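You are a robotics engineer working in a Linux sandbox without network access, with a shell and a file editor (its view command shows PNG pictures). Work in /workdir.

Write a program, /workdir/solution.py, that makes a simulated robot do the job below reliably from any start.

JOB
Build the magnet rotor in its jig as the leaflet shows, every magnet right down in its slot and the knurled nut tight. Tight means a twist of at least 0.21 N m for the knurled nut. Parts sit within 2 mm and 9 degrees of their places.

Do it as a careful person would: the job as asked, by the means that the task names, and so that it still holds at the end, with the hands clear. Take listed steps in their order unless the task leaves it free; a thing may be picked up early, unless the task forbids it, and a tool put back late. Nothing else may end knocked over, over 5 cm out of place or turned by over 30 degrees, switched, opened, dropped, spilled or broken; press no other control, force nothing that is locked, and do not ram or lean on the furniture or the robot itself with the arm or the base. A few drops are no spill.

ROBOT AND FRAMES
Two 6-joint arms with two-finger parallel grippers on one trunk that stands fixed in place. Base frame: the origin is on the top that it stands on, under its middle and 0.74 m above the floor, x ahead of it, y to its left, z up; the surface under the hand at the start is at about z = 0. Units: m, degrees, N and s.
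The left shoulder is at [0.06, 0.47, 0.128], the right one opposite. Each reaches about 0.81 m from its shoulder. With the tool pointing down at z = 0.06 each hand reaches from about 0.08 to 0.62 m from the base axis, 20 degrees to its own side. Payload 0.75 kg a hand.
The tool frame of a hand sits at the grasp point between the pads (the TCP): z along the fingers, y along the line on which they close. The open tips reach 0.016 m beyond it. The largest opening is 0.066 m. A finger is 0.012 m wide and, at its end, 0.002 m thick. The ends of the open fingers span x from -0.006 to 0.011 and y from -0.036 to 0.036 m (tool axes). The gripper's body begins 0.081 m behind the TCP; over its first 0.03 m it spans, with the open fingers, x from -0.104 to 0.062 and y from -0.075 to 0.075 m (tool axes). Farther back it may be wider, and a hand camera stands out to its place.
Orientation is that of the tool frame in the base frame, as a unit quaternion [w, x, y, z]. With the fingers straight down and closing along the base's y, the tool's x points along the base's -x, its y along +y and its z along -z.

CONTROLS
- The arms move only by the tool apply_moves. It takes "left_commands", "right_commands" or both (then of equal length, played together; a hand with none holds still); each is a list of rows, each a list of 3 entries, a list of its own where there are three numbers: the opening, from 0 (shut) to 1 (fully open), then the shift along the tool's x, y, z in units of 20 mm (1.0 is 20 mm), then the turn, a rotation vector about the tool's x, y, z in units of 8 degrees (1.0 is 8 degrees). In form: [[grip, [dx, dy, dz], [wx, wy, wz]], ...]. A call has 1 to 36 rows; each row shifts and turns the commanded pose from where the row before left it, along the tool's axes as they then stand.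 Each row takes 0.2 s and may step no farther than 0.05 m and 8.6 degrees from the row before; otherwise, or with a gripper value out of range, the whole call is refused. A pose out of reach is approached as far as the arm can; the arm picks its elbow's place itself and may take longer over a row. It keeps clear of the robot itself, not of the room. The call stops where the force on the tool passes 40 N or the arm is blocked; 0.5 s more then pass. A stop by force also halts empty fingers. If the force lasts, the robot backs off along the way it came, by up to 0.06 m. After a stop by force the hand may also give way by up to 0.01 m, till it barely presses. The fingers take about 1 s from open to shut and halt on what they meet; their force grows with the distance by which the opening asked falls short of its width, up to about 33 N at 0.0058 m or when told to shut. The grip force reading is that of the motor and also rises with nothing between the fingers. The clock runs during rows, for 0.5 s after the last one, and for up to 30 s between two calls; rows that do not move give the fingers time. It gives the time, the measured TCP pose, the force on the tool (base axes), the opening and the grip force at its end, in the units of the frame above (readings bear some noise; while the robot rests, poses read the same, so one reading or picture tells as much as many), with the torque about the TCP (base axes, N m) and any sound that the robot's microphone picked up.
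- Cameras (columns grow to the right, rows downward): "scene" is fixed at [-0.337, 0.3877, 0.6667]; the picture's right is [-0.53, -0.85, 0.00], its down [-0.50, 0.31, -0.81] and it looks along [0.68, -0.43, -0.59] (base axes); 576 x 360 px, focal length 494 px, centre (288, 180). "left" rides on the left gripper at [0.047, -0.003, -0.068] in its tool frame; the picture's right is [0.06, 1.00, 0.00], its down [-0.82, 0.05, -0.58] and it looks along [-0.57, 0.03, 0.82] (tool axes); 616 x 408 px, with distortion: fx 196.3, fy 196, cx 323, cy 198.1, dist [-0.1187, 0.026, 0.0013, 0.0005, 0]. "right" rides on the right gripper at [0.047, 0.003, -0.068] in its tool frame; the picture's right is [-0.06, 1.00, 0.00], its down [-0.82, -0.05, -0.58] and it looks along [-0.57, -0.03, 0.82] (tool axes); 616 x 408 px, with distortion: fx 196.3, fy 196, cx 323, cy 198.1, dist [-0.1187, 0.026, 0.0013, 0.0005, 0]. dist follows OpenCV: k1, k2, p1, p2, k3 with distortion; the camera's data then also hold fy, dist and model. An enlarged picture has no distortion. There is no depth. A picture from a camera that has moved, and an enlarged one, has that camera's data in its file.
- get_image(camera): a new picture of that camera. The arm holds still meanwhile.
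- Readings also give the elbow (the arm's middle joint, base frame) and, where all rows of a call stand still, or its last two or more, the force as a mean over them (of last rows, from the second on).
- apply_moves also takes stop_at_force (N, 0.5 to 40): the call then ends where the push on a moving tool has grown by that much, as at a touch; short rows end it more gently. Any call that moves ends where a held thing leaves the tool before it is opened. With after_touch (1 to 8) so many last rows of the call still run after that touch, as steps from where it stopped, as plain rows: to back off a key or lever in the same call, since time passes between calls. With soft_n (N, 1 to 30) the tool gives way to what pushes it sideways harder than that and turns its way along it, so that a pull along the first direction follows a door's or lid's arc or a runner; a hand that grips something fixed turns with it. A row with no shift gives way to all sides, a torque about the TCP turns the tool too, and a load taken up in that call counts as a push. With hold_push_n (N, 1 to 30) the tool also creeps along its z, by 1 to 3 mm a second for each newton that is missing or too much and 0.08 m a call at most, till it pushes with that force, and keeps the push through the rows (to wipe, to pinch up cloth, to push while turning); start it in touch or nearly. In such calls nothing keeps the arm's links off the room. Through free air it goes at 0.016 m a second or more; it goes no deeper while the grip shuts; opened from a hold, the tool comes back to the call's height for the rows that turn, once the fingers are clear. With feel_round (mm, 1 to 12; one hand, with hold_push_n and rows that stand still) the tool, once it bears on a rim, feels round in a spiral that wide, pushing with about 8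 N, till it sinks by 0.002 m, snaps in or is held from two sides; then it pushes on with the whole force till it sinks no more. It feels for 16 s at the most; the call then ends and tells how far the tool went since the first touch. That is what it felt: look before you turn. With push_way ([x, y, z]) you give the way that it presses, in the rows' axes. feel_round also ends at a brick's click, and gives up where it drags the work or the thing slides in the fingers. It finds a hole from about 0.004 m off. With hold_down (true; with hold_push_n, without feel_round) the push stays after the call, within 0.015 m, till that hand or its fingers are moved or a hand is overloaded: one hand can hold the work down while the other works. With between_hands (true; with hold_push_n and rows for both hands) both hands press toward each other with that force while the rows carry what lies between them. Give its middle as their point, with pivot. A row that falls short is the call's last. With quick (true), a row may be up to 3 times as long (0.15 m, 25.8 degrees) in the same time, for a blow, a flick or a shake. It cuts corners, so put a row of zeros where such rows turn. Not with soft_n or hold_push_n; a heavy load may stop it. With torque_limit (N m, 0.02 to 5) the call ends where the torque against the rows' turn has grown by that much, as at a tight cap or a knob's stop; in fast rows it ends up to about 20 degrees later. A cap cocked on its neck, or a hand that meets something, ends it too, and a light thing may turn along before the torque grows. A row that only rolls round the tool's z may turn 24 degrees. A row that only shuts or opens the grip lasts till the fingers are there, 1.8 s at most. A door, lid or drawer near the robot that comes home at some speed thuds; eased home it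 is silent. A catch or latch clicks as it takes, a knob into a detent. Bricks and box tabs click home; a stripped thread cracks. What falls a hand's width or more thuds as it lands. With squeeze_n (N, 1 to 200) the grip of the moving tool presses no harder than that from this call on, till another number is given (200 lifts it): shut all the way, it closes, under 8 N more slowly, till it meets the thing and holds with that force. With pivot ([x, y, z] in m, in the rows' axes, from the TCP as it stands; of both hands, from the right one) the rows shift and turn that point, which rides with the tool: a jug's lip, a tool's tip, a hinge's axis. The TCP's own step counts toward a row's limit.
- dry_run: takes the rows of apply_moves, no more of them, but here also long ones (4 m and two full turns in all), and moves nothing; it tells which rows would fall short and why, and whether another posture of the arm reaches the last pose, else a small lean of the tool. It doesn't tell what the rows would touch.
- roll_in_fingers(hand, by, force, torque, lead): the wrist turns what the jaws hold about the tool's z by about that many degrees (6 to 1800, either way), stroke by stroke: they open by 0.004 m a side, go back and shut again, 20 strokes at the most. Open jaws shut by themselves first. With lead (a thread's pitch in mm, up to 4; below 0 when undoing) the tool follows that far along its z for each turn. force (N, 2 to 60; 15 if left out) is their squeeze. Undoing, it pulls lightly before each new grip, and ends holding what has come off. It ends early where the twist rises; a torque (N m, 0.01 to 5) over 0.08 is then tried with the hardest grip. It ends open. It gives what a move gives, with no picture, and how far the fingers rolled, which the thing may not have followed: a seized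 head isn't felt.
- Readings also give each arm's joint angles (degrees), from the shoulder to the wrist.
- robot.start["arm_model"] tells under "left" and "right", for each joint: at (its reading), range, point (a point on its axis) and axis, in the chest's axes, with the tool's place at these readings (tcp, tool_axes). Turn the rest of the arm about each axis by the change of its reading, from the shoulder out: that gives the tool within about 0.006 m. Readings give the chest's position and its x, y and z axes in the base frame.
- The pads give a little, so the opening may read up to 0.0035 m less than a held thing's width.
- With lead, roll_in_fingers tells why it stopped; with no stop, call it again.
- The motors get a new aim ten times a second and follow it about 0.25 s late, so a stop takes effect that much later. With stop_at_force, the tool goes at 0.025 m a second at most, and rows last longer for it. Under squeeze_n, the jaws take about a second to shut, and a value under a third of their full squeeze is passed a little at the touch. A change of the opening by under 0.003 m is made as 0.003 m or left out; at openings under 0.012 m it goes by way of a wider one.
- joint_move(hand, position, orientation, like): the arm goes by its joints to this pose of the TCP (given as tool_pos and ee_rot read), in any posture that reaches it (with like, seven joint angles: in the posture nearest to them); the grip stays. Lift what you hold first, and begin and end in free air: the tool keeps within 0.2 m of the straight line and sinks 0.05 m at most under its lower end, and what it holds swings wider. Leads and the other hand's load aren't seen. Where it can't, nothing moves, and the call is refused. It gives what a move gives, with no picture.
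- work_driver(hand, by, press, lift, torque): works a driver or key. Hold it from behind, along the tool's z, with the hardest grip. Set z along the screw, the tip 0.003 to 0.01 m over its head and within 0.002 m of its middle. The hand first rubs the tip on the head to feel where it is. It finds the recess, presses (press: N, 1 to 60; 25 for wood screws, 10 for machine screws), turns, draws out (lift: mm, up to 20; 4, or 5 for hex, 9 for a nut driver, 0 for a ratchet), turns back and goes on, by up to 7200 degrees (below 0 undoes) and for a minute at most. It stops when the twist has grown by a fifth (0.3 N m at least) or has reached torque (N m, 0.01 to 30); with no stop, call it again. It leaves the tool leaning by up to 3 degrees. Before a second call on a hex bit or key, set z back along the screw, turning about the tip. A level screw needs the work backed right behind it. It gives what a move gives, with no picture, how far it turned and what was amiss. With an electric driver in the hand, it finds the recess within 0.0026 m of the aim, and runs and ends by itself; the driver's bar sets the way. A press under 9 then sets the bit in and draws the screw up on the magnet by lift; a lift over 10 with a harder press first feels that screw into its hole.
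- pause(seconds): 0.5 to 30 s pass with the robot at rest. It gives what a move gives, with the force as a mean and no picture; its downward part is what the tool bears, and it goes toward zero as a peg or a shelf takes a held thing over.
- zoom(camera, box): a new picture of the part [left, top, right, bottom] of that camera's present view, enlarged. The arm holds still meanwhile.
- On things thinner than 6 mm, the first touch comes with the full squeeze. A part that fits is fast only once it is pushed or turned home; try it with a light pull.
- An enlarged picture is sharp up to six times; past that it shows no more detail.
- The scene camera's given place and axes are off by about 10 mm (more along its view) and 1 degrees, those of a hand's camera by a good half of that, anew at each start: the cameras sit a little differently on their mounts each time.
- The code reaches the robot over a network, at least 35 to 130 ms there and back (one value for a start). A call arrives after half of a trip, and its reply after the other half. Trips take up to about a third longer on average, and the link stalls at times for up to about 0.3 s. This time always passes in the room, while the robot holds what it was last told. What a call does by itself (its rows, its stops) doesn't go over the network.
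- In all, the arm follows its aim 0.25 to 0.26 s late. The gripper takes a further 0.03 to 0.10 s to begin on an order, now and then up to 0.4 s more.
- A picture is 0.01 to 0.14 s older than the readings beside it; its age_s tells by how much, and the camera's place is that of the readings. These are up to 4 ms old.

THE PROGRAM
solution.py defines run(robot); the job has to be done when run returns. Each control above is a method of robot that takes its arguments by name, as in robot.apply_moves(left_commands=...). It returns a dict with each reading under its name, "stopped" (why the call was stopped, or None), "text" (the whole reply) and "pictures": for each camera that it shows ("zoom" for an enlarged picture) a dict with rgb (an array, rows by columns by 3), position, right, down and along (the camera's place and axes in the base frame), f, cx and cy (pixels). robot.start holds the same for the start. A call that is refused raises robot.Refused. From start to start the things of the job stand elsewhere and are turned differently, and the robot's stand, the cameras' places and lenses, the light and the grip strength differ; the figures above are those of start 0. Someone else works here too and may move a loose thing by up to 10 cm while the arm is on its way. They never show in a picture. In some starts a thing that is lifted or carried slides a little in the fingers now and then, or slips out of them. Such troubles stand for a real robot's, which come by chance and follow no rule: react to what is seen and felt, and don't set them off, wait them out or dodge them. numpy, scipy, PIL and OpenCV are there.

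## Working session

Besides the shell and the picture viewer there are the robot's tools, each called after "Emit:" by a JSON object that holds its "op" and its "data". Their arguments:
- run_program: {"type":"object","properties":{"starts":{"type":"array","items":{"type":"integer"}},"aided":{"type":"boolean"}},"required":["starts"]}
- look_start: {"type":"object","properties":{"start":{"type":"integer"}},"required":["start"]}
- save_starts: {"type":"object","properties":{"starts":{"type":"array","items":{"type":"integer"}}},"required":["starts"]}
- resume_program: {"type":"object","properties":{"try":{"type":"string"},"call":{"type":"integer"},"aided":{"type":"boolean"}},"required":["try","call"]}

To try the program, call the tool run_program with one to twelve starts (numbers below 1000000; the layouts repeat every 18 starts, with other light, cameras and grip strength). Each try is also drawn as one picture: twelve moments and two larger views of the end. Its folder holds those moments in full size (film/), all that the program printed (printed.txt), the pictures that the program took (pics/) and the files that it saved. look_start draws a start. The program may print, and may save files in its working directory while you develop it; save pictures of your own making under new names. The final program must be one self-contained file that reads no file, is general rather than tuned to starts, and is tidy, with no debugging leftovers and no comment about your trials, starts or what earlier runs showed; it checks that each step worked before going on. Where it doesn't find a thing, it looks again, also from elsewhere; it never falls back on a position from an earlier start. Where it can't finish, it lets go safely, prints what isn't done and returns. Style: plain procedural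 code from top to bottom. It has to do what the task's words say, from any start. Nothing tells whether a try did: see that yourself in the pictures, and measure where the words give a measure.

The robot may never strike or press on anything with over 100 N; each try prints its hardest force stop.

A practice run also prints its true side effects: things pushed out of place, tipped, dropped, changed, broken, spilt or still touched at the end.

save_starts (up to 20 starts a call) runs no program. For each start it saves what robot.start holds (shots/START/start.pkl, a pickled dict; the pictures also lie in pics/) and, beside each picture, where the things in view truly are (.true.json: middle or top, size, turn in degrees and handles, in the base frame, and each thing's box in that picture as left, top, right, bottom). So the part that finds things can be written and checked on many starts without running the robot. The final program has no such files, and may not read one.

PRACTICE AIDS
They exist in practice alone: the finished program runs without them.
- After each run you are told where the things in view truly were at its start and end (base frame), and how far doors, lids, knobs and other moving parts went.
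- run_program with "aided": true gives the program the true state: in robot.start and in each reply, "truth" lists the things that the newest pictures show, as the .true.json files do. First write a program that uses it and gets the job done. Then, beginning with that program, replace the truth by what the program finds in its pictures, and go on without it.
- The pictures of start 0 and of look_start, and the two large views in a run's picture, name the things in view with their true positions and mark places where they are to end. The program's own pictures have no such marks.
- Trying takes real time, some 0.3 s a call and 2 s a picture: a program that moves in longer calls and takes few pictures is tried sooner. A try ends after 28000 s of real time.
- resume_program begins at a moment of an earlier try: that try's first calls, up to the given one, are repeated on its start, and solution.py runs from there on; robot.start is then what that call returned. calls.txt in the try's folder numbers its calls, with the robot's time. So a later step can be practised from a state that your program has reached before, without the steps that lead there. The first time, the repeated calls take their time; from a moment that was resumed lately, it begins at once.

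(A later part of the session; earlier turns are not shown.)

```bash
cd /workdir/dev; ls s; wc -l s/*.py; cat s/i_steps.py
```

```text
a_geom.py
b_arm.py
c_move.py
d_shapes.py
e_vision.py
f_calib.py
g_find.py
h_handle.py
i_steps.py
   98 s/a_geom.py
  141 s/b_arm.py
   94 s/c_move.py
  174 s/d_shapes.py
  239 s/e_vision.py
  154 s/f_calib.py
  297 s/g_find.py
  244 s/h_handle.py
  380 s/i_steps.py
 1821 total


# ---------------------------------------------------------------- stacking the parts on the jig

TRIALS = (0, 0, 0, 1.5, -1.5, 0, 3, -3, 0, 0)


def hover(arm, T, height):
    """Bring the fingertips so high over T, or to the carrying height where that is out of reach."""
    if joints_for(arm, at(z=height) @ T) is None:
        height = min(height, CARRY - T[2, 3])
    if arm["halted"] or norm((tip_pose(arm) - at(z=height) @ T)[:3, 3]) > 12:
        if not travel(arm, at(z=height) @ T):
            raise Mishap("the hand didn't get to the jig")


def watch_post(arm, P):
    """A pose from which a hand's camera sees the jig from the side, clear of the other hand on its way down to P."""
    point, side, posts = apply(STATE["jig"], [0, 0, 105]), 1 if arm["hand"] == "left" else -1, []
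    for distance, lean in ((300, 65), (320, 55), (360, 60)):
        for towards in side * np.arange(140, 59, -10):
            T = facing(arm, point, leaning(towards, lean) @ rz(towards) @ DOWN, distance)
            clear = min(min(gap(T, apply(over, hand_points(34))), gap(over, apply(T, hand_points(66))))
                        for over in (P, at(z=45) @ P, at(z=90) @ P))
            if clear > 12 and off_body(arm, T) > 50 and joints_for(arm, T) is not None:
                there = norm((tip_pose(arm) - T)[:3, 3]) < 10
                posts.append((min(clear, 25) + abs(towards) / 2 + 20 * there, T))
    if not posts:
        raise Mishap("the " + arm["hand"] + " hand can't get a view of the jig")
    return max(posts, key=lambda post: post[0])[1]


def hover_watched(arm, T, height):
    """Hover over T with the other hand looking on."""
    post = watch_post(other(arm), T)
    if norm((tip_pose(other(arm)) - post)[:3, 3]) > 10:
        say("post", six(post))
        make_way(arm, T[:3, 3])
        hover(arm, T, height)
        travel(other(arm), post)
    hover(arm, T, height)


def socket_in(view, socket):
    """The pose of the jig or of the core as one picture shows it."""
    view = dict(view, covers=view["covers"] + moved(STATE["jig"] @ at(z=8), SHAFT["solids"]))
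    T = snap(view, socket, [STATE[socket["name"]] @ rz(yaw) for yaw in range(-6, 7, 2)], 8)[0]
    T, share = fit([view], socket, T, [0.3, 0.3, 5, 2, 2, 2], reaches=(7, 5, 3, 2, 2))
    DEBUG(view, socket, T, share)
    trace("socket %.2f %.1f,%.1f,%.1f,%.1f" % (share, *six(inv(STATE[socket["name"]]) @ T)[2:]))
    if share < 0.35:
        raise Mishap("the " + socket["name"] + " isn't to be seen")
    return T


def sight(arm, shape, H, socket):
    """Measure a held part and what it goes into with both hand cameras; gives the grip and the pose of the latter."""
    own, top = look_at(arm, shape, tip_pose(arm) @ H, 9), apply(STATE[socket["name"]], [0, 0, 68])
    across = with_fingers(look(other(arm), top, 66), arm)
    T = socket_in(look_at(arm, socket, STATE[socket["name"]], 2), socket)
    across["camera"] = T @ inv(socket_in(across, socket)) @ across["camera"]
    return in_hand(arm, shape, H, [own, across]), T


def feel_round(arm):
    """Press the held part lightly on the rim that holds it up and let the robot feel round for the hole."""
    send(arm, [arm["command"]] * 10, hold_push_n=6, feel_round=3, push_way=(-tip_pose(arm)[2, :3]).tolist())
    halt(*ARMS.values())


def insert(arm, T, entry, end, enough, feel_below):
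    """One try at lowering the fingertips from the height entry over T to end; backs off unless they get low enough.

    A part that is held up at less than the height feel_below is eased on by feeling round.
    """
    for tolerance in (0.5, 0.6, 0.7, 0.8):
        approach(arm, T, (entry + 14, entry + 8, entry + 3))
        trace("aim %.1f,%.1f" % tuple((tip_pose(arm) - T)[:2, 3]))
        if norm((tip_pose(arm) - T)[:2, 3]) < tolerance:
            break
    lower(arm, T, [entry - 1.5])
    STATE["landing"] = (tip_pose(arm) - T)[:2, 3].clip(-1.5, 1.5)
    lower(arm, T, np.r_[np.arange(entry - 5.5, end + 2, -5.5), end])
    heights = [feel_below + 3, tip_pose(arm)[2, 3] - T[2, 3]]
    for _ in range(3):
        if enough < heights[-1] < heights[-2] - 3 and norm((tip_pose(arm) - T)[:2, 3]) < 4:
            feel_round(arm)
            heights.append(tip_pose(arm)[2, 3] - T[2, 3])
            say("felt", (tip_pose(arm) - T)[:3, 3])
    if heights[-1] <= enough and norm((tip_pose(arm) - T)[:2, 3]) < 3:
        say("peck ok")
        return True
    say("peck BLOCKED")
    move(arm, at(z=entry + 25) @ T, step=4, still=2)
    return False


def stack_on(arm, shape, H, goal, entry):
    """Put the held shaft into the jig, or another held part over the shaft."""
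    make_way(arm, goal[:3, 3])
    aside = -0.5 * (goal @ inv(H))[:2, 2]
    for trial in TRIALS:
        if shape is SHAFT:
            hover_watched(arm, goal @ inv(H), entry + 20)
            H, jig = sight(arm, shape, H, JIG)
            done = insert(arm, at(*aside) @ jig @ inv(STATE["jig"]) @ goal @ at(trial / 4) @ inv(H), entry, -1.5, 12, 0)
            aside = (aside - STATE["landing"]) / 2
        else:
            hover(arm, goal @ inv(H), entry + 25)
            H = in_hand(arm, shape, H, [look_at(arm, shape, tip_pose(arm) @ H, 9)])
            T = goal @ rz(trial) @ inv(H)
            # The fingertips stand out below the upper plate, so they may meet the core before it does.
            enough = max(2.8, CORE_FACE + 1.8 - T[2, 3]) if on_core(goal[:3, 3]) else 2.8
            done = insert(arm, T, entry, -0.8, enough, np.inf)
        if done:
            return let_go(arm, 16)
    raise Mishap("the " + shape["name"] + " didn't go on")


def on_jig(shape, seat):
    """A part's pose if it is on the jig, at whatever height it hangs there."""
    views = views_round(middle_of(shape, seat) + [0, 0, 10], shape["radius"] + 22)
    if not views:
        raise Unfinished("no hand can get a view of the jig")
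    for view in views:
        view["covers"] += STATE["built"]
    poses = [seat @ rz(yaw) for yaw in range(0, max(shape["period"], 1), 6)]
    T, score = search(views, shape, poses, corners_of((-1, 0, 1), (-1, 0, 1), np.arange(-1, 58, 0.5)), slack=1)
    trace("z %.1f" % (T - seat)[2, 3])
    T = fit(views, shape, T, [3, 3, 5, 2, 2, 1], reaches=(5, 3, 2, 2))[0]
    for view in views:
        DEBUG(view, shape, T, None, "_onjig")
    say("on jig", shape["name"], "score %.2f" % score, six(inv(seat) @ T))
    return T if score > shape["seated"] else None


def put_away(arm):
    """Set the held part down on a bare spot: in one of its resting poses if the grip allows, else as it is held."""
    (shape, H), place, room = arm["part"], turning_place(arm["hand"]), free_room()
    as_held, rests = at(z=-bottom_of(shape, DOWN @ H)) @ DOWN @ H, []
    for spot in (place @ rz(yaw) for yaw in range(0, 360, 30)):
        rests += rests_at(shape, spot, inv(H), 1 / 9) + [(spot @ as_held, 60)]
    goal = min(rests, key=lambda rest: rest[1] + strain(arm, rest[0] @ inv(H), arm["held"] + 10, room))[0]
    set_down(arm, shape, H, goal)


def clear_hands():
    """Set down whatever is held and lift both hands clear."""
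    for arm in ARMS.values():
        for _ in range(3):
            try:
                if arm["held"]:
                    put_away(arm)
            except Mishap as mishap:
                print("While setting down:", mishap)
        if not arm["held"]:
            set_grip(arm, arm["width"] + 12)
        arm["halted"], arm["lead"] = True, FRICTION.copy()
        rise(arm)


def stack(shape, height, entry):
    """Fetch a part and seat it at this height on the jig."""
    seat = STATE["jig"] @ at(z=height)
    goals = [seat @ rz(yaw) for yaw in range(0, 360, shape["period"] or 15)]
    T = locate(shape)
    for _ in range(6):
        try:
            arm, H, goal = fetch(shape, T, ["left", "right"], goals)
            stack_on(arm, shape, H, goal, entry)
        except Mishap as mishap:
            print("Trying again:", mishap)
            clear_hands()
        T = on_jig(shape, seat)
        if T is not None and T[2, 3] - height < 1.5 + 2 * (shape is not PLATE):
            return STATE["built"].extend(moved(seat, shape["solids"]))
        if T is None:
            T = locate(shape, STATE["last seen"])
    raise Unfinished("the " + shape["name"] + " isn't in its place")


# ---------------------------------------------------------------- the magnets

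def shades(view, points):
    """How light the points in sight are, in blue, which reflections of brass lack."""
    x, y = np.int32(np.round(pixels_of(view, points[in_sight(view, points)]))).T
    return np.float32(view["rgb"][y, x, 2])


def slot_state(shape, slot, views=None):
    """Whether a slot is filled, and whether something dark stands out over the core's face round it."""
    inside, beside = [], []
    for view in views or [look_at(arm, CORE, STATE["core"] @ at(z=15), 8) for arm in ARMS.values()]:
        view["covers"] += moved(STATE["jig"] @ at(z=8), SHAFT["solids"])
        core = socket_in(view, CORE)
        face = np.median(shades(view, apply(core, ring(27, 30)[:, :3])))
        inside.extend(shades(view, apply(core @ slot, corners_of((-4, -2, 0, 2, 4), (-0.7, 0.7), [30]))) / face)
        around = shades(view, apply(core @ slot, rectangle(0, 0, shape["width"] + 3, 8, 30, 8)[:, :3])) / face
        beside.append((around < 0.6).sum())
    say("slot %.2f" % np.median(inside), *beside)
    return np.median(inside) > 0.28, min(beside) > 1 or max(beside) > 5


def put_magnet(arm, shape, H, slot):
    """Put the held magnet into a slot, given in the core's frame; True if it is then seen right down in it."""
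    aside, beside_shaft = -0.5 * (STATE["core"] @ slot @ inv(H))[:2, 2], shape is WIDE and arm["held"] < 6
    for count, trial in enumerate(TRIALS):
        hover_watched(arm, STATE["core"] @ slot @ inv(H), 85)
        over, before, (H, core) = tip_pose(arm), H, sight(arm, shape, H, CORE)
        if tilt_of(H) < 124:
            raise Mishap("the " + shape["name"] + " has swivelled in the fingers")
        if turn_size(before, H) > 20:
            continue
        T = at(*aside) @ core @ slot @ rz(trial) @ inv(H)
        end = (82 if beside_shaft else 75) - T[2, 3]
        # Feeling round on the core's face can swivel a magnet in the fingers, so plain tries come first.
        if insert(arm, T, 30, end, max(end + 2.8, 24), 0 if beside_shaft else 28 if count < 3 else np.inf):
            break
        aside = (aside - STATE["landing"]) / 2
    else:
        raise Mishap("the " + shape["name"] + " didn't go into its slot")
    let_go(arm, 4, 15)
    STATE["last seen"] = STATE["jig"]
    travel(arm, over)
    filled, proud = slot_state(shape, slot)
    if proud:
        set_grip(arm, 0)
        top = pose(T[:3, :3], apply(core @ slot, [0, 0, 31.5]))
        approach(arm, top, (40, 30))
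        lower(arm, top, np.arange(24, -2, -5))
        travel(arm, over)
        filled, proud = slot_state(shape, slot)
    return filled and not proud


def fill_slot(shape, slot, in_tray):
    """Fetch a magnet from its place in the tray, or from wherever it has got to, and put it into a slot."""
    T, goals = in_tray, [STATE["core"] @ slot @ rz(yaw) for yaw in (0, 180)]
    for _ in range(6):
        try:
            arm, H, goal = fetch(shape, T, ["right", "left"], goals)
            if put_magnet(arm, shape, H, inv(STATE["core"]) @ goal):
                return
        except Mishap as mishap:
            print("Trying again:", mishap)
            clear_hands()
        filled, proud = slot_state(shape, slot, views_round(middle_of(CORE, STATE["core"] @ at(z=15)), 42, slope=30))
        if filled and not proud:
            return
        shares = [measure(view, shape, in_tray, 5)[1] for view in views_round(middle_of(shape, in_tray), 30)]
        T = in_tray if min(shares, default=0) > 0.5 else locate(shape, STATE["last seen"])
    raise Unfinished("a " + shape["name"] + " isn't in its slot")


def fill_slots(shape, radius):
    """Put four magnets into the slots at this radius."""
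    if not STATE["waiting"]:
        tray, STATE["core"] = locate(TRAY), STATE["jig"] @ at(z=39.5)
        STATE["waiting"] = [tray @ T for _, T in TRAY_SLOTS]
    for yaw in (0, 90, 180, 270):
        fill_slot(shape, rz(yaw) @ at(radius) @ rz(90), STATE["waiting"].pop(0))
        checkpoint("m%d_%d" % (radius, yaw))


# ---------------------------------------------------------------- the nut

def grip_nut(arm, height, roll):
    """Grip the nut on the shaft from straight above, with the wrist at this roll."""
    tips = [STATE["jig"] @ at(z=height + 5.5) @ rz(yaw) @ DOWN @ at(1) for yaw in range(0, 360, 5)]
    options = [(T, joints_for(arm, T)) for T in tips]
    T = min((option for option in options if option[1] is not None), key=lambda option: abs(option[1][5] - roll))[0]
    for attempt in range(4):
        if attempt or norm((tip_pose(arm) - T)[:3, 3]) > 15:
            travel(arm, at(z=25) @ T)
            approach(arm, T, (12, 5))
        else:
            swing(arm, at(z=2) @ T)
        approach(arm, T, [0])
        miss = (tip_pose(arm) - T)[:3, 3]
        if norm(miss) < 4 + attempt:
            set_grip(arm, 0)
            say("nut grip", miss, (tip_pose(arm) - T)[:3, 3], "q5 %.0f w %.1f" % (np.degrees(arm["q"][5]), arm["width"]))
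            if 26 < arm["width"] < 32:
                return
            set_grip(arm, 42)
        say("nut grip MISSED", miss)
    raise Unfinished("the fingers didn't get round the nut")


def turn_nut(arm, by, step, **options):
    """Turn the gripped nut clockwise about its axis, following the thread; False if it stopped early."""
    axis, count = arm["command"] @ at(2.5), int(np.ceil(by / step))
    angles = by * np.arange(1, count + 1) / count
    return send(arm, [at(z=-angle / 240) @ axis @ rz(angle) @ at(-2.5) for angle in angles], **options)


def bear_on_nut(arm):
    """Turn slowly on against the nut's resistance, in which the fingers slip; gives the twist that they bear."""
    twists = []
    while len(twists) < 6 and (not twists or arm["width"] > 27.7):
        turn_nut(arm, 12, 1.5)
        twists.append(STATE["reply"]["left_moment"][2])
    say("twists", twists, arm["width"])
    return np.median(twists)


def screw_nut():
    """Run the nut down in long strokes, then draw it tight in slow ones."""
    arm, height, twists = ARMS["left"], 83, []
    del STATE["built"][-len(NUT["solids"]):]
    park(other(arm))
    set_grip(arm, 42)
    for _ in range(22):
        grip_nut(arm, height, 2.6)
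        first = arm["q"][5]
        free = not twists and turn_nut(arm, 230, 8, torque_limit=0.13) and STATE["reply"]["left_moment"][2] < 0.13
        height = max(73.5, height - np.degrees(first - arm["q"][5]) / 240)
        say("turned %.0f height %.1f" % (np.degrees(first - arm["q"][5]), height), free, STATE["reply"]["left_moment"])
        if not free:
            twists.append(bear_on_nut(arm))
            twists = twists if twists[-1] > 0.125 else []
        set_grip(arm, 42)
        if len(twists) == 5 or sum(twist > 0.27 for twist in twists) == 2:
            break
    rise(arm)
    T = on_jig(NUT, STATE["jig"] @ at(z=73.5))
    if len(twists) < 2 or T is None or abs(T[2, 3] - 73.5) > 2.5:
        raise Unfinished("the nut isn't down and tight")


# ---------------------------------------------------------------- the job

def prepare():
    """Find the jig, calibrate both arms on it and survey the table."""
    for hand in ("right", "left"):
        joint_move(ARMS[hand], PARK[hand])
    STATE["jig"] = find_jig(ARMS["left"])
    if STATE["jig"] is None:
        raise Unfinished("the jig wasn't found")
    for arm in ARMS.values():
        if not any(calibrate(arm, STATE["jig"]) for _ in range(3)):
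            raise Unfinished("the " + arm["hand"] + " arm couldn't be calibrated")
        park(arm)
    STATE["jig"] = anchor(STATE["jig"])
    STATE["built"] += moved(STATE["jig"], JIG["solids"] + [solid(corners_of((-57, 57), (-42, 42), (-9, 8)))])
    survey()


STEPS = [("finding the jig", prepare, ()),
         ("the shaft", stack, (SHAFT, 8, 20)),
         ("the lower plate", stack, (PLATE, 35.5, 56.5)),
         ("the core", stack, (CORE, 39.5, 52.5)),
         ("the wide magnets", fill_slots, (WIDE, 14)),
         ("the narrow magnets", fill_slots, (NARROW, 22.5)),
         ("the upper plate", stack, (PLATE, CORE_FACE, 22.5)),
         ("the nut", stack, (NUT, 83, 9)),
         ("tightening the nut", screw_nut, ())]


def withdraw():
    """Leave nothing in the hands and take them well clear of the work."""
    try:
        clear_hands()
        for arm in ARMS.values():
            park(arm)
    except (Mishap, Unfinished, STATE["robot"].Refused) as trouble:
        print("The hands may not be clear:", trouble)


def run(robot):
    set_up(robot)
    for count, (_, step, arguments) in enumerate(STEPS):
        STATE["failed grips"] = []
        try:
            step(*arguments)
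        except (Mishap, Unfinished, robot.Refused, ValueError, IndexError) as trouble:
            withdraw()
            return print(f"Stopped: {trouble}. Not done: {', '.join(name for name, _, _ in STEPS[count:])}.")
    withdraw()
    print("The rotor is built and the nut is tight.")
```

```bash
cd /workdir/dev; ls runs | tail -20; tail -80 runs/066_start318/out.txt 2>/dev/null || ls /workdir/runs | tail
```

```text
066_start320
066_start321
066_start322
066_start323
066_start324
066_start325
066_start326
066_start327
066_start328
066_start329ls: cannot access 'runs': No such file or directory
```

```bash
cd /workdir/dev; ls /workdir/runs/066_start318; grep -n "Trying again" /workdir/runs/066_start318/out.txt; wc -l /workdir/runs/066_start318/out.txt; cat s/h_handle.py
```

```text
calls.txt
ck_m14_0.pkl
ck_m14_180.pkl
ck_m14_270.pkl
ck_m14_90.pkl
ck_m22_0.pkl
ck_m22_180.pkl
ck_m22_270.pkl
ck_m22_90.pkl
ck_s0.pkl
ck_s1.pkl
ck_s2.pkl
ck_s3.pkl
ck_s4.pkl
ck_s5.pkl
ck_s6.pkl
ck_s7.pkl
ck_s8.pkl
d
film
film.png
log.pkl
out.txt
pics
printed.txt
solution.py
views1.pkl
163:Trying again: the nut isn't where it was
169:Trying again: the nut isn't where it was
175:Trying again: the nut isn't where it was
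181:Trying again: the nut isn't where it was
187:Trying again: the nut isn't where it was
247 /workdir/runs/066_start318/out.txt

# ---------------------------------------------------------------- planning grips

def opening_for(width, snug=False):
    return min(66, width + 10 if snug else max(34, width + 14))


def hemmed_in(shape, T):
    """Whether a part lies low, among other things, or on the core, beside the shaft."""
    return middle_of(shape, T)[2] < 13 or on_core(middle_of(shape, T))


def off_rotor(P, opening):
    """How far the hand keeps from what stands on the jig, on its way in to P and straight up from there."""
    hand = np.vstack([finger_points(opening, range(0, 96, 12), slant) for slant in (0.1, 0.46)]
                     + [corners_of((30, 60), (-20, 20), [-73]),
                        corners_of(range(-108, 73, 20), range(-75, 76, 25), [-96])])
    points = np.vstack([apply(T, hand) for T in (P, P @ at(z=-22), P @ at(z=-45), at(z=20) @ P, at(z=45) @ P)])
    out, height = norm((points - STATE["jig"][:3, 3])[:, :2], axis=1), points[:, 2]
    tiers = [(3, 90)] if on_core(P[:3, 3]) else [(29, 74), (14, 92)] if len(STATE["built"]) > 2 else [(21, 28)]
    return min(np.maximum(out - radius, height - top).min() for radius, top in tiers)


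def strain(arm, P, opening, room):
    """How awkward it is to work with the fingertips at P, having come from above; inf where it can't be done."""
    points = apply(P, hand_points(opening))
    if points[24:, 2].min() < 5 or off_body(arm, P) < 30:
        return np.inf
    cost = (angle_between(P[:3, 2], [0, 0, -1]) / 30) ** 2 + max(0, 70 - off_body(arm, P)) / 5
    cost += max(0, forwardmost(P) - max(P[0, 3] + 20, STATE["jig"][0, 3] + 70)) / 5
    cost += 2 * (np.clip(1 - room(points) / 8, 0, 1) * np.clip(1 - points[:, 2] / 45, 0, 1))[:24].sum()
    cost += 12 * (np.clip(1 - room(points) / 15, 0, 1) * np.clip((45 - points[:, 2]) / 15, 0, 1))[24:].sum()
    if on_core(P[:3, 3]) or 30 < norm((P - STATE["jig"])[:2, 3]) < 190:
        cost += max(0, 10 - off_rotor(P, opening)) ** 2 / 2
    for T in (P, at(z=max(25, CARRY + 3 - P[2, 3])) @ P):
        q = joints_for(arm, T)
        if q is None:
            return np.inf
        elbow = np.degrees(q[2])
        cost += max(0, abs(elbow - 97) - 47) / 10 + 2 * max(0, 39 - elbow)
        cost += 5 * max(0, abs(q[5]) - 2.6) + 3 * max(0, q[4] - 2)
    back = P @ at(z=-55)
    lifts = (0, max(0, CARRY - back[2, 3]))
    if P[2, 2] > -0.99 and any(joints_for(arm, at(z=lift) @ back, q) is None for lift in lifts):
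        return np.inf
    return cost


def on_rest(shape, T):
    return shape is PLATE and bottom_of(shape, T) > 11


def grips_on(shape, T):
    """The grips that a part offers where it lies: its pose, the fingertips' pose in its frame, the width, a cost."""
    found, floor = [], 3 if on_rest(shape, T) else bottom_of(shape, T)
    for T in [T] + [T @ at(z=shape["height"]) @ rx(180)] * (shape["two_ended"] and tilt_of(T) > 60):
        for yaw, width, cost in shape["grips"]:
            for tilt in range(-180, 180, 5):
                P = T @ at(z=shape["grip_height"]) @ rz(yaw) @ ry(tilt) @ DOWN @ at(z=3)
                lift = max(0, floor + 1 - apply(P, corners_of((-5, 5), (-width / 2, width / 2), [0]))[:, 2].min())
                if P[2, 2] < -0.5 and abs(P[2, 1]) < 0.5 and lift < 4.5:
                    found.append((T, inv(T) @ at(z=lift) @ P, width, cost + 40 * P[2, 1] ** 2))
    return found


def plan(shape, T, hands, goals_for):
    """The easiest way to take a part and bring it to one of the goals that goals_for lists for a grip."""
    room, starts, ends, best = free_room(under(shape, T, 7)), [], {}, (np.inf,)
    snug = hemmed_in(shape, T)
    for rank, arm in enumerate(ARMS[hand] for hand in hands):
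        for T, G, width, cost in grips_on(shape, T):
            goals = [(goal, extra) for goal, extra in goals_for(G) if (goal @ G)[2, 2] < -0.5]
            if goals:
                cost += 2 * rank + 10 * sum(turn_size(T @ G, P) < 25 for P in STATE["failed grips"])
                starts.append((cost + strain(arm, T @ G, opening_for(width, snug), room), arm, T, G, width, goals))
    for cost, arm, T, G, width, goals in sorted(starts, key=lambda start: start[0]):
        for goal, extra in goals:
            if cost + extra < best[0]:
                key = arm["hand"], *np.round(goal @ G, 2).flat
                if key not in ends:
                    ends[key] = strain(arm, goal @ G, width + 10, room)
                best = min(best, (cost + extra + ends[key], arm, T, G, width, goal), key=lambda option: option[0])
    return best


def turning_place(hand):
    """A bare spot, turned so that the hand can lean far to both sides there."""
    room, spots = free_room(), corners_of(range(60, 400, 30), range(-380, 520, 30), [0])
    best = np.inf, None
    for spot in spots[np.argsort(-room(spots))[:(room(spots) > 35).sum()]]:
        for yaw in range(0, 360, 30):
            cost = max(0, 70 - room(spot[None])[0]) / 5
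            for lean in (-50, 40, 0):
                if cost < best[0]:
                    cost += strain(ARMS[hand], at(*spot) @ rz(yaw) @ at(z=10) @ ry(lean) @ DOWN, 44, room)
            best = min(best, (cost, at(*spot) @ rz(yaw)), key=lambda option: option[0])
    if best[1] is None:
        raise Unfinished("there is no room to turn a part over")
    say("turning place", best[0], six(best[1]))
    return best[1]


def rests_at(shape, place, G, urge=1 / 3):
    """How a part in the grip G can be set down at a turning place, each degree from upright costing the urge."""
    spin = np.degrees(np.arctan2(-G[0, 1], G[1, 1]))
    rests = [(ry(tilt) @ rz(-spin) @ at(z=-shape["height"] / 2), abs(tilt) * urge)
             for tilt in ((0,) if shape is PLATE else (0, 90, -90, 180) if shape is NUT else (0, 90, -90))]
    return [(place @ at(z=-bottom_of(shape, T)) @ T, cost) for T, cost in rests]


# ---------------------------------------------------------------- taking and setting down

def take(arm, shape, T, G, width, leeway):
    """Take a part from where it lies; gives its pose in the fingertips' frame."""
    STATE["last seen"] = T
    make_way(arm, T[:3, 3])
    rise(arm)
    set_grip(arm, opening_for(width))
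    back, far = -(T @ G)[:3, 2], 75 if shape is SHAFT else 45
    if not travel(arm, at(*far * back) @ T @ G):
        STATE["failed grips"].append(T @ G)
        raise Mishap("the hand didn't get to the " + shape["name"])
    for reach, stages in ((12 if "width" in shape else 22, [far - 22]), (3, [15, 6])):
        seen, share = measure(look_at(arm, shape, T, reach + 3), shape, T, reach)
        if share < 0.4:
            raise Mishap("the " + shape["name"] + " isn't where it was")
        T = STATE["last seen"] = seen
        if len(stages) > 1 and hemmed_in(shape, T):
            set_grip(arm, opening_for(width, True))
        free = approach(arm, T @ G, stages, back)
        if not free:
            break
    trace("at6 %.1f" % norm((tip_pose(arm) - T @ G)[:3, 3] - 6 * back))
    free = free and norm((tip_pose(arm) - T @ G)[:3, 3] - 6 * back) < 4.5 and approach(arm, T @ G, [0], back)
    if free and norm((tip_pose(arm) - T @ G)[:3, 3]) > 2.5:
        free = approach(arm, T @ G, [15, 6, 0], back)
    miss = (inv(T @ G) @ tip_pose(arm))[:3, 3]
    if not free or norm(miss) > 4:
        STATE["failed grips"].append(T @ G)
        move(arm, at(*far * back) @ T @ G, step=8)
        raise Mishap("the fingers didn't get round the " + shape["name"])
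    set_grip(arm, 0)
    send(arm, [arm["command"]] * 2)
    say("shut", miss, "w %.1f" % arm["width"])
    if not max(width / 2, width - 4.6) < arm["width"] < width + leeway:
        STATE["failed grips"].append(T @ G)
        raise Mishap("the fingers missed the " + shape["name"])
    H = at(-miss[0], 0, -miss[2]) @ inv(G)
    arm["held"], arm["load"], arm["part"] = width, 0.5 * (shape is CORE), (shape, H)
    STATE["taken"].append(middle_of(shape, T))
    if bottom_of(shape, T) < 2:
        STATE["bare"] |= under(shape, T, 6)
    if on_rest(shape, T):
        STATE["rests"].append(middle_of(shape, T))
    move(arm, at(z=25) @ tip_pose(arm), step=5, still=0)
    return H


def in_hand(arm, shape, H, views):
    """Measure how a part sits in the fingers, where it may have shifted, slid down or swivelled."""
    tip, found = tip_pose(arm), []
    ray = unit((middle_of(shape, H) - arm["mount"][:3, 3]) * [1, 0, 1])
    ways = np.array([ray, np.cross(ray, [0, 1, 0]), [0, 1, 0]])
    swivel_shows = len(views) > 1 or shape is not SHAFT
    spread = [*np.multiply(shape["play"], [1, 1 if swivel_shows else 0.02, 1]), 3, 0.5, 3]
    cases = [(2, 3, 3, 0, 0), (0, 3, 3, 0.4, 0.06), (10, 12, 8, 0, 0.08)][:2 + swivel_shows]
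    cases += [(10, 66, 8, 0, 0.2)] * ("width" in shape and len(views) > 1)
    for depth, swivel, across, slide, doubt in cases:
        if swivel > 12 and max(one[0] for one in found) > 1.1:
            break
        poses = [at(z=-down) @ tip @ at(*by * ray) @ ry(angle) @ H
                 for down in np.arange(0, slide * shape["height"] + 1, 2) for by in range(-depth, depth + 1, 2)
                 for angle in (range(-swivel, swivel + 1, 3) if swivel_shows else [0])]
        shifts = corners_of([-0.7, 0, 0.7], np.arange(-across, across, 0.3), [-0.4, 0, 0.4]) @ ways @ tip[:3, :3].T
        T, score = search(views, shape, poses, shifts)
        T, share = fit(views, shape, T, spread, frame=tip, reaches=(7, 5, 3, 2, 2))
        found.append((score + 0.3 * share - doubt / len(views), T, share))
    trace("/".join("%.2f" % one[0] for one in found))
    _, T, share = max(found, key=lambda one: one[0])
    for view in views:
        DEBUG(view, shape, T, share, "_held")
    say("in hand", shape["name"], "%.2f" % share, six(inv(tip) @ T @ inv(H)))
    if "width" in shape and len(views) > 1 and share < 0.55:
        raise Mishap("the " + shape["name"] + " sits askew in the fingers")
    arm["part"] = shape, inv(tip) @ T if share > 0.35 else H
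    return arm["part"][1]


def let_go(arm, by, back=25):
    """Open by so much and draw the fingers away along their own direction."""
    width, arm["held"], arm["load"] = arm["held"] or arm["width"], 0, 0
    set_grip(arm, width + by)
    move(arm, tip_pose(arm) @ at(z=-back), step=5, still=0)


def lower(arm, T, heights):
    """Go down over T through these heights; False as soon as something holds the hand up."""
    for height in heights:
        move(arm, at(z=height) @ T, step=3)
        trace("%.0f:%.1f,%.1f,%.1f" % (height, *(tip_pose(arm) - at(z=height) @ T)[:3, 3]))
        if tip_pose(arm)[2, 3] - T[2, 3] - max(height, 0) > 4:
            return False
    return True


def set_down(arm, shape, H, goal):
    """Stand a held part on the table."""
    make_way(arm, goal[:3, 3])
    if not travel(arm, at(z=35) @ goal @ inv(H)):
        raise Mishap("the hand didn't get to the bare spot")
    H = in_hand(arm, shape, H, [look_at(arm, shape, tip_pose(arm) @ H, 9)])
    approach(arm, goal @ inv(H), (18, 7))
    lower(arm, goal @ inv(H), (3, -0.7))
    STATE["last seen"] = goal
    let_go(arm, 14, 55 if shape is SHAFT else 30)


def goals_in_grip(shape, G, goals):
    """The goals on the jig with a cost for a grip that is seen end on or leans far; none if it doesn't serve."""
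    if G[2, 2] > -0.6 or shape is SHAFT and abs(G[1, 1]) < 0.99:
        return []
    tilt = np.degrees(np.arctan2(G[2, 0], -G[2, 2]))
    return [(goal, max(0, tilt - shape["most_tilt"]) / 3 + max(0, abs(tilt) - 40) * 0.7) for goal in goals]


def fetch(shape, T, hands, goals):
    """Take a part so that it can go to one of the goals, setting it down and turning it first if need be."""
    for count in range(6):
        cost, *choice = plan(shape, T, hands, lambda G: goals_in_grip(shape, G, goals))
        direct = cost < 40 + 10 * count and (tilt_of(T) < 60 or "width" in shape)
        if not direct:
            place = turning_place(hands[0])
            cost, *choice = plan(shape, T, ARMS, lambda G: rests_at(shape, place, G, 1 / 3 if count else 1 / 9))
        if not choice:
            raise Unfinished("the " + shape["name"] + " lies out of reach")
        arm, T, G, width, goal = choice
        say("plan", shape["name"], arm["hand"], direct, "cost %.1f w %.1f" % (cost, width), six(T @ G @ DOWN), six(goal @ G @ DOWN))
        H = take(arm, shape, T, G, width, 0.3 if direct and shape is SHAFT else 3.5 + (shape is SHAFT))
        if direct:
            return arm, H, goal
        set_down(arm, shape, H, goal)
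        T = locate(shape, goal)
    raise Unfinished("the " + shape["name"] + " couldn't be turned upright")
```

```bash
cd /workdir/dev; cat s/g_find.py; cat dg.py
```

```text
# ---------------------------------------------------------------- finding the parts

CARRY = 135
CORE_FACE = 69.5
FLOOR = corners_of(range(-150, 600, 3), range(-500, 700, 3), [0])
PARK = {"left": at(170, 390, 200) @ rz(-90) @ DOWN, "right": at(170, -390, 200) @ rz(90) @ DOWN}


def rise(arm, height=CARRY):
    """Lift the hand straight up, drawing it in where it would run out of reach."""
    here = tip_pose(arm)
    inward = unit((apply(arm["chest"], arm["points"][0]) - here[:3, 3]) * [1, 1, 0])
    if here[2, 3] < height - 5:
        any(move(arm, at(*inward * by) @ at(z=height - here[2, 3]) @ here, still=0) for by in (0, 15, 40))
    if arm["halted"] and tip_pose(arm)[2, 3] > CARRY - 30:
        joint_move(arm, arm["command"])


def travel(arm, T):
    """Go to T over all that stands on the table."""
    rise(arm)
    if not swing(arm, at(z=max(0, CARRY - T[2, 3])) @ T, still=1 + (T[2, 3] >= CARRY)):
        return False
    return T[2, 3] >= CARRY or move(arm, T, still=2)


def park(arm):
    if norm(tip_pose(arm)[:3, 3] - PARK[arm["hand"]][:3, 3]) > 40:
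        travel(arm, PARK[arm["hand"]])


def other(arm):
    return ARMS["left" if arm["hand"] == "right" else "right"]


def make_way(arm, point):
    """Park the other arm unless it keeps well to its own side of a point."""
    aside = apply(tip_pose(other(arm)), hand_points(66))[:, 1] - point[1]
    if (aside * (1 if arm["hand"] == "right" else -1)).min() < 190:
        park(other(arm))


def visit(arm, point, distance, leans):
    """Go to the nearest lookout on a point, with the first of these leans that is in reach."""
    for lean in leans:
        options = lookouts(arm, point, [distance], [lean], CARRY)
        if options:
            return travel(arm, min(options, key=lambda option: abs(option[1] - arm["q"]).max()
                                   + max(0, abs(option[1][5]) - 2))[0])
    return False


def shown(view, colour, points):
    """The colour map's values at those points that are in sight, and which these are."""
    seen = np.flatnonzero(in_sight(view, points))
    x, y = np.int32(pixels_of(view, points[seen]) / 3).T
    return colour_map(view, colour, 3)[y, x], seen


def mark_bare(views):
    """Note where these pictures show the bare table and where they show something else."""
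    bare = np.zeros(len(FLOOR), bool)
    for view in views:
        values, seen = shown(view, "table", FLOOR)
        bare[seen] |= values > 0
        STATE["bare"][seen] = bare[seen]


def survey():
    """Picture the whole work area from above with both hand cameras, from other places each time."""
    views, aside = [], (0, -40, 40)[STATE["surveys"] % 3]
    for hand, rows in (("right", (-260, -100)), ("left", (60, 220, 380, 520))):
        arm = ARMS[hand]
        park(other(arm))
        rise(arm)
        set_grip(arm, 66)
        for i, y in enumerate(rows):
            for x in (90, 250, 410)[::(-1) ** i]:
                point = [x + aside / 2, y + aside, 0]
                if norm((point - apply(arm["chest"], arm["points"][0]))[:2]) > 120:
                    if visit(arm, point, 320, (0, 15, 30, 45)):
                        views.append(look(arm, point, 130))
                        DEBUG(views[-1], None, None, tag="survey")
    STATE.update(views=views, surveys=STATE["surveys"] + 1, taken=[])
    mark_bare(views)


def under(shape, T, margin):
    """Which points of the table lie under a part or within a margin round it."""
    sides = ConvexHull(apply(T, shape["corners"])[:, :2]).equations
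    return (FLOOR[:, :2] @ sides[:, :2].T + sides[:, 2]).max(1) < margin


def free_room(without=False):
    """A function of points: how far each is from the nearest place where the table isn't bare."""
    bare = cv2.medianBlur(np.uint8(STATE["bare"] | without).reshape(250, 400), 3)
    room = 3 * cv2.distanceTransform(bare, cv2.DIST_L2, 3)
    return lambda points: room[tuple(np.clip(np.int32((points - FLOOR[0])[:, :2] / 3 + 0.5), 0, [249, 399]).T)]


def views_round(place, radius, distance=220, slope=42, count=2):
    """Pictures of a place from several sides."""
    arm, views = ARMS["left" if place[1] > -20 else "right"], []
    park(other(arm))
    options = lookouts(arm, place, [distance], (15, 30, 45), CARRY)

    def cost(option):
        ray = apply(option[0], arm["mount"][:3, 3]) - place
        alike = sum(max(0, 1.5 * slope - angle_between(ray, view["camera"][:3, 3] - place)) for view in views)
        return abs(angle_between(ray, [0, 0, 1]) - slope) + alike + 6 * abs(option[1] - arm["q"]).max()
    while options and len(views) < count:
        if travel(arm, options.pop(int(np.argmin([cost(option) for option in options])))[0]):
            views.append(look(arm, place, radius))
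    return views


def on_core(point):
    return point[2] > CORE_FACE - 3


def tilt_of(T):
    return angle_between(T[:3, 2], [0, 0, 1])


def leans(T):
    return 5 < tilt_of(T) < 175


def bottom_of(shape, T):
    return apply(T, shape["corners"])[:, 2].min()


def about_middle(shape, T, turn):
    return at(*middle_of(shape, T)) @ turn @ at(*-middle_of(shape, T)) @ T


def rest_poses(shape, fallen, step):
    """The ways in which a part may lie, with its middle over the origin."""
    poses, period = [], max(shape["period"], 1)
    for tilt in shape["tilts"] + shape["fallen"] * fallen:
        lying = tilt and "width" in shape
        for yaw in range(0, 180, step // 2) if lying and tilt == 90 else range(0, 360 if tilt % 180 else period, step):
            for spin in range(0, 180, 45 if step < 30 else 90) if lying else [0]:
                T = rz(yaw) @ rx(tilt) @ rz(spin) @ at(z=-shape["height"] / 2)
                poses.append(at(z=shape["raised"] * (not fallen) - bottom_of(shape, T)) @ T)
    return poses


def best_rest(views, shape, place, fallen, reach, step, shrink):
    """The pose round a place that the pictures agree on best, and its score."""
    across = np.arange(-reach, reach + 1, 1.5)
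    shifts = corners_of(across, across, np.arange(-3, 22 if fallen else 4, 1.5))
    ground = at(*place[:2], CORE_FACE * on_core(place))
    found = [search(views, shape, [ground @ rest], shifts, shrink, 1) for rest in rest_poses(shape, fallen, step)]
    return sorted(found, key=lambda one: 0.02 * leans(one[0]) - one[1])


def nearness(place, near):
    """A factor for how likely a part is to have got to a place from where it was last seen."""
    return 1 if near is None else np.clip(1.2 - norm((place - near[:3, 3])[:2]) / 550, 0.75, 1)


def candidates(views, shape, fallen, near):
    """Where some pictures show things like this part, the likeliest first."""
    poses, spacing, hits = rest_poses(shape, fallen, 2 * shape["step"]), 3 * shape["reach"], []
    grid = corners_of(range(-40, 600, spacing), range(-420, 680, spacing), [middle_of(shape, poses[0])[2]])
    for view in views:
        busy = cv2.dilate(cv2.blur(colour_map(view, shape["colour"], 3), (3, 3)), np.ones((spacing // 2,) * 2)) > 0.2
        seen = grid[in_sight(view, grid)]
        for place, (x, y) in zip(seen, np.int32(pixels_of(view, seen) / 3)):
            if busy[y, x]:
                hits.append(snap(view, shape, [at(*place[:2]) @ rest for rest in poses], 0.55 * spacing, True))
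    places, found = [], []
    for T, _ in sorted(hits, key=lambda hit: -hit[1] * nearness(hit[0][:3, 3], near)):
        place = middle_of(shape, T)
        seeing = [view for view in views if in_sight(view, apply(T, shape["corners"])).mean() > 0.7]
        if seeing and is_loose(shape, T) and len(places) < 20 and all(norm((place - p)[:2]) > 12 for p in places):
            places.append(place)
            T, score = best_rest(seeing, shape, place, fallen, shape["reach"], shape["step"], 3)[0]
            found.append((T, score * nearness(place, near) * len(seeing) / (len(seeing) + 0.2)))
    found = sorted((one for one in found if is_loose(shape, one[0])), key=lambda one: -one[1])
    say("candidates", shape["name"], *["%.2f(%d,%d,%d t%d)" % (s, *middle_of(shape, T), tilt_of(T)) for T, s in found[:5]])
    return found


def is_loose(shape, T):
    """Whether a pose lies within the work area, clear of the mast, of what is built and of the plates' rests."""
    place = middle_of(shape, T)
    floor = STATE["bare"][norm((FLOOR - place)[:, :2], axis=1) < 75]
    points = place[None] if on_core(place) else np.vstack([apply(T, shape["corners"]), [place] * 9])
    return (place[0] > -30 and norm(place[:2]) > 62 and floor.sum() > 100
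            and within(points, STATE["built"], 2).mean() < 0.06
            and all(norm(place - middle_of(WIDE, slot)) > 9 for slot in STATE["waiting"])
            and (shape is PLATE or all(norm((place - rest)[:2]) > 16 for rest in STATE["rests"])))


def identify(views, shape, place, fallen, reach):
    """Fit a part round a place to close pictures; gives its pose, its score and the share of edges that match."""
    found, nudges = [], corners_of(*[np.arange(-3, 3.1, 1.0)] * 3)
    starts = [T for T, _ in best_rest(views, shape, place, fallen, reach, 2 * shape["step"] // 3, 5)[:3]]
    for T in starts + [starts[0] @ slip for slip in shape["slips"]]:
        for size in (10, 5):
            poses = [T] + [T @ rz(spin) for spin in range(0, shape["period"] * (shape["colour"] == "grey"), 2 * size)]
            if leans(T):
                poses += [about_middle(shape, T, twist(np.r_[np.radians(turn), 0, 0, 0]))
                          for turn in corners_of(*[(-size, 0, size)] * 3)]
            else:
                poses += [T @ rz(spin) for spin in (-size, -size / 2, size / 2, size) if shape["period"]]
            T, score = search(views, shape, poses, nudges, 3, 1)
        found.append((score - 0.02 * leans(T), T))
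    score, T = max(found, key=lambda one: one[0])
    views = [dict(view, camera=T @ inv(snap(view, shape, [T], 2, shrink=2)[0]) @ view["camera"]) for view in views]
    if shape is SHAFT and not leans(T):
        T = max((T @ rz(spin) for spin in range(0, 180, 5)),
                key=lambda P: sum(snap(view, SHOULDER, [P], 1.5, shrink=1)[1] for view in views))
    tilt = 6 if leans(T) else 0.03
    T, share = fit(views, shape, T, [tilt, tilt, 6, 1, 1, 1], frame=at(*middle_of(shape, T)), reaches=(5, 3, 2, 2))
    for view in views:
        DEBUG(view, shape, T, share)
    return T, score, share


def measure(view, shape, T, reach):
    """Fit a part that rests near T to one picture; gives its pose and the share of its edges that match."""
    turns = shape["period"] and not leans(T) and "width" not in shape
    spins = (-6, -3, 0, 3, 6) if turns else [0]
    spread = [0.03, 0.03, 10 if turns else 0.4, 20, 20, 0.05 if shape is SHAFT else 1.2 if "width" in shape else 2]
    if "width" in shape and tilt_of(T) < 5:
        view = dict(view, covers=view["covers"] + moved(T, [solid(drum(150, -20, 10.8))]))
        shape = dict(shape, body=[shape["corners"].clip([-99, -99, 11])])
    level = snap(view, shape, [T @ rz(spin) for spin in spins], reach, True)[0]
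    frame = at(*middle_of(shape, level))
    T, share = fit([view], shape, level, spread, frame=frame)
    if "width" in shape and abs(T[2, 3] - level[2, 3]) > 3:  # A shadow was taken for an edge.
        T, share = fit([view], shape, level, spread[:5] + [0.05], frame=frame, reaches=(7, 5, 3, 2, 2))
    DEBUG(view, shape, T, share)
    return T, share


def sureness_of(shape, T, score, share):
    """How good a find is, 1 for a sure one; a dark part scores less on the jig's dark base and on the core."""
    propped = "width" in shape and 15 < tilt_of(T) % 90 < 75
    on_base = (abs(apply(inv(STATE["jig"]), middle_of(shape, T))[:2]) < [52, 37]).all() and 4 < bottom_of(shape, T) < 11
    ease = 0.68 if on_base and shape["colour"] == "dark" else 0.9 if on_core(middle_of(shape, T)) else 1
    return score / shape["sure"] / ease * (0.55 + 0.6 * share - 0.15 * propped) * is_loose(shape, T)


def confirm(shape, place, fallen):
    """Look closely at a likely place; gives the pose of what is most like the part and its sureness."""
    reach, best = 30 if on_core(place) else shape["reach"] + 3, (None, 0)
    for _ in range(2):
        views = views_round(place, shape["radius"] + reach + 2)
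        if not views:
            break
        T, score, share = identify(views, shape, place, fallen, reach)
        say("confirm", shape["name"], middle_of(shape, T), "tilt %.0f score %.2f share %.2f" % (tilt_of(T), score, share))
        away, place = norm((middle_of(shape, T) - place)[:2]), middle_of(shape, T)
        if "width" in shape and identify(views, WIDE if shape is NARROW else NARROW, place, fallen, 6)[1] > score:
            share = 0
        for level in (0, shape["raised"], CORE_FACE):
            T = at(z=(level - bottom_of(shape, T)) * (abs(level - bottom_of(shape, T)) < 3.5)) @ T
        best = max(best, (T, sureness_of(shape, T, score, share)), key=lambda one: one[1])
        if away < 14 or score < 0.7 * shape["sure"] or best[1] > 1.25:
            break
    return best


def locate(shape, near=None):
    """Find a loose part: where it was last seen and round there, else in the survey, else in new surveys."""
    best = None, 0.8
    for attempt in range(0 if near is not None else 1, 5):
        fallen = near is not None or attempt > 2
        if attempt == 0:
            places = [middle_of(shape, near)]
            if "width" in shape and norm((near - STATE["jig"])[:2, 3]) < 70:
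                places.insert(0, apply(STATE["jig"], [0, 0, CORE_FACE + 8]))
        else:
            if attempt > 1:
                survey()
            views = STATE["views"]
            if attempt == 1 and near is not None:
                views = views_round(near[:3, 3], 150, 300, 22, 3)
                mark_bare(views)
            found = candidates(views, shape, fallen, near)
            places = [middle_of(shape, T) for T, score in found if score > 0.4 * shape["sure"]]
            places = [place for place in places if views is not STATE["views"]
                      or all(norm((place - taken)[:2]) > 20 for taken in STATE["taken"])][:attempt + 1]
        for place in places:
            T, sureness = confirm(shape, place, fallen)
            sureness *= nearness(place, near) if "width" in shape else 1
            if sureness > 1:
                return T
            best = max(best, (T, sureness), key=lambda one: one[1])
    if best[0] is None:
        raise Unfinished("the " + shape["name"] + " wasn't found")
    return best[0]
import sys,re,glob
# dg.py RUN [from-call to-call]  digest
d=glob.glob('/workdir/runs/%s*'%sys.argv[1])[0];a,b=(int(sys.argv[2]),int(sys.argv[3])) if len(sys.argv)>2 else (0,1e9);n=0;o=''
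for l in open(d+'/out.txt'):
    m=re.match(r'^\[(\d+) \d+s\]',l);n=int(m[1]) if m else n
    l=re.sub(' +',' ',re.sub(r'^\[\d+ \d+s\]','',l).strip());l=re.sub(r'(\d)\.\d\d\b(?=[ \]])',lambda m:m[0],l)
    if not a<=n<=b or re.search(r'post|turning place|CHECKP|calibrated|^socket|^aim|^z |^at6|^[-\d./]+$|^3:|felt',l):continue
    l=re.sub(r'\[([-\d. ]+)\]',lambda m:'['+' '.join('%.0f'%float(x) for x in re.findall(r'-?\d+\.\d+',m[1]))+']',l)
    if l.startswith('on jig'):l='jig '+l.split()[-9] if 0 else 'onjig '+re.search(r'score (\S+)',l)[1]
    if l.startswith('in hand'):l='held '+l.split(None,3)[3]
    if l.startswith('candidates'):l=' '.join(l.split()[:8])
    o+=('\n%d '%n if re.match('plan|=====|DROP|candid',l) else '; ')+l[:130]
print(o)
```

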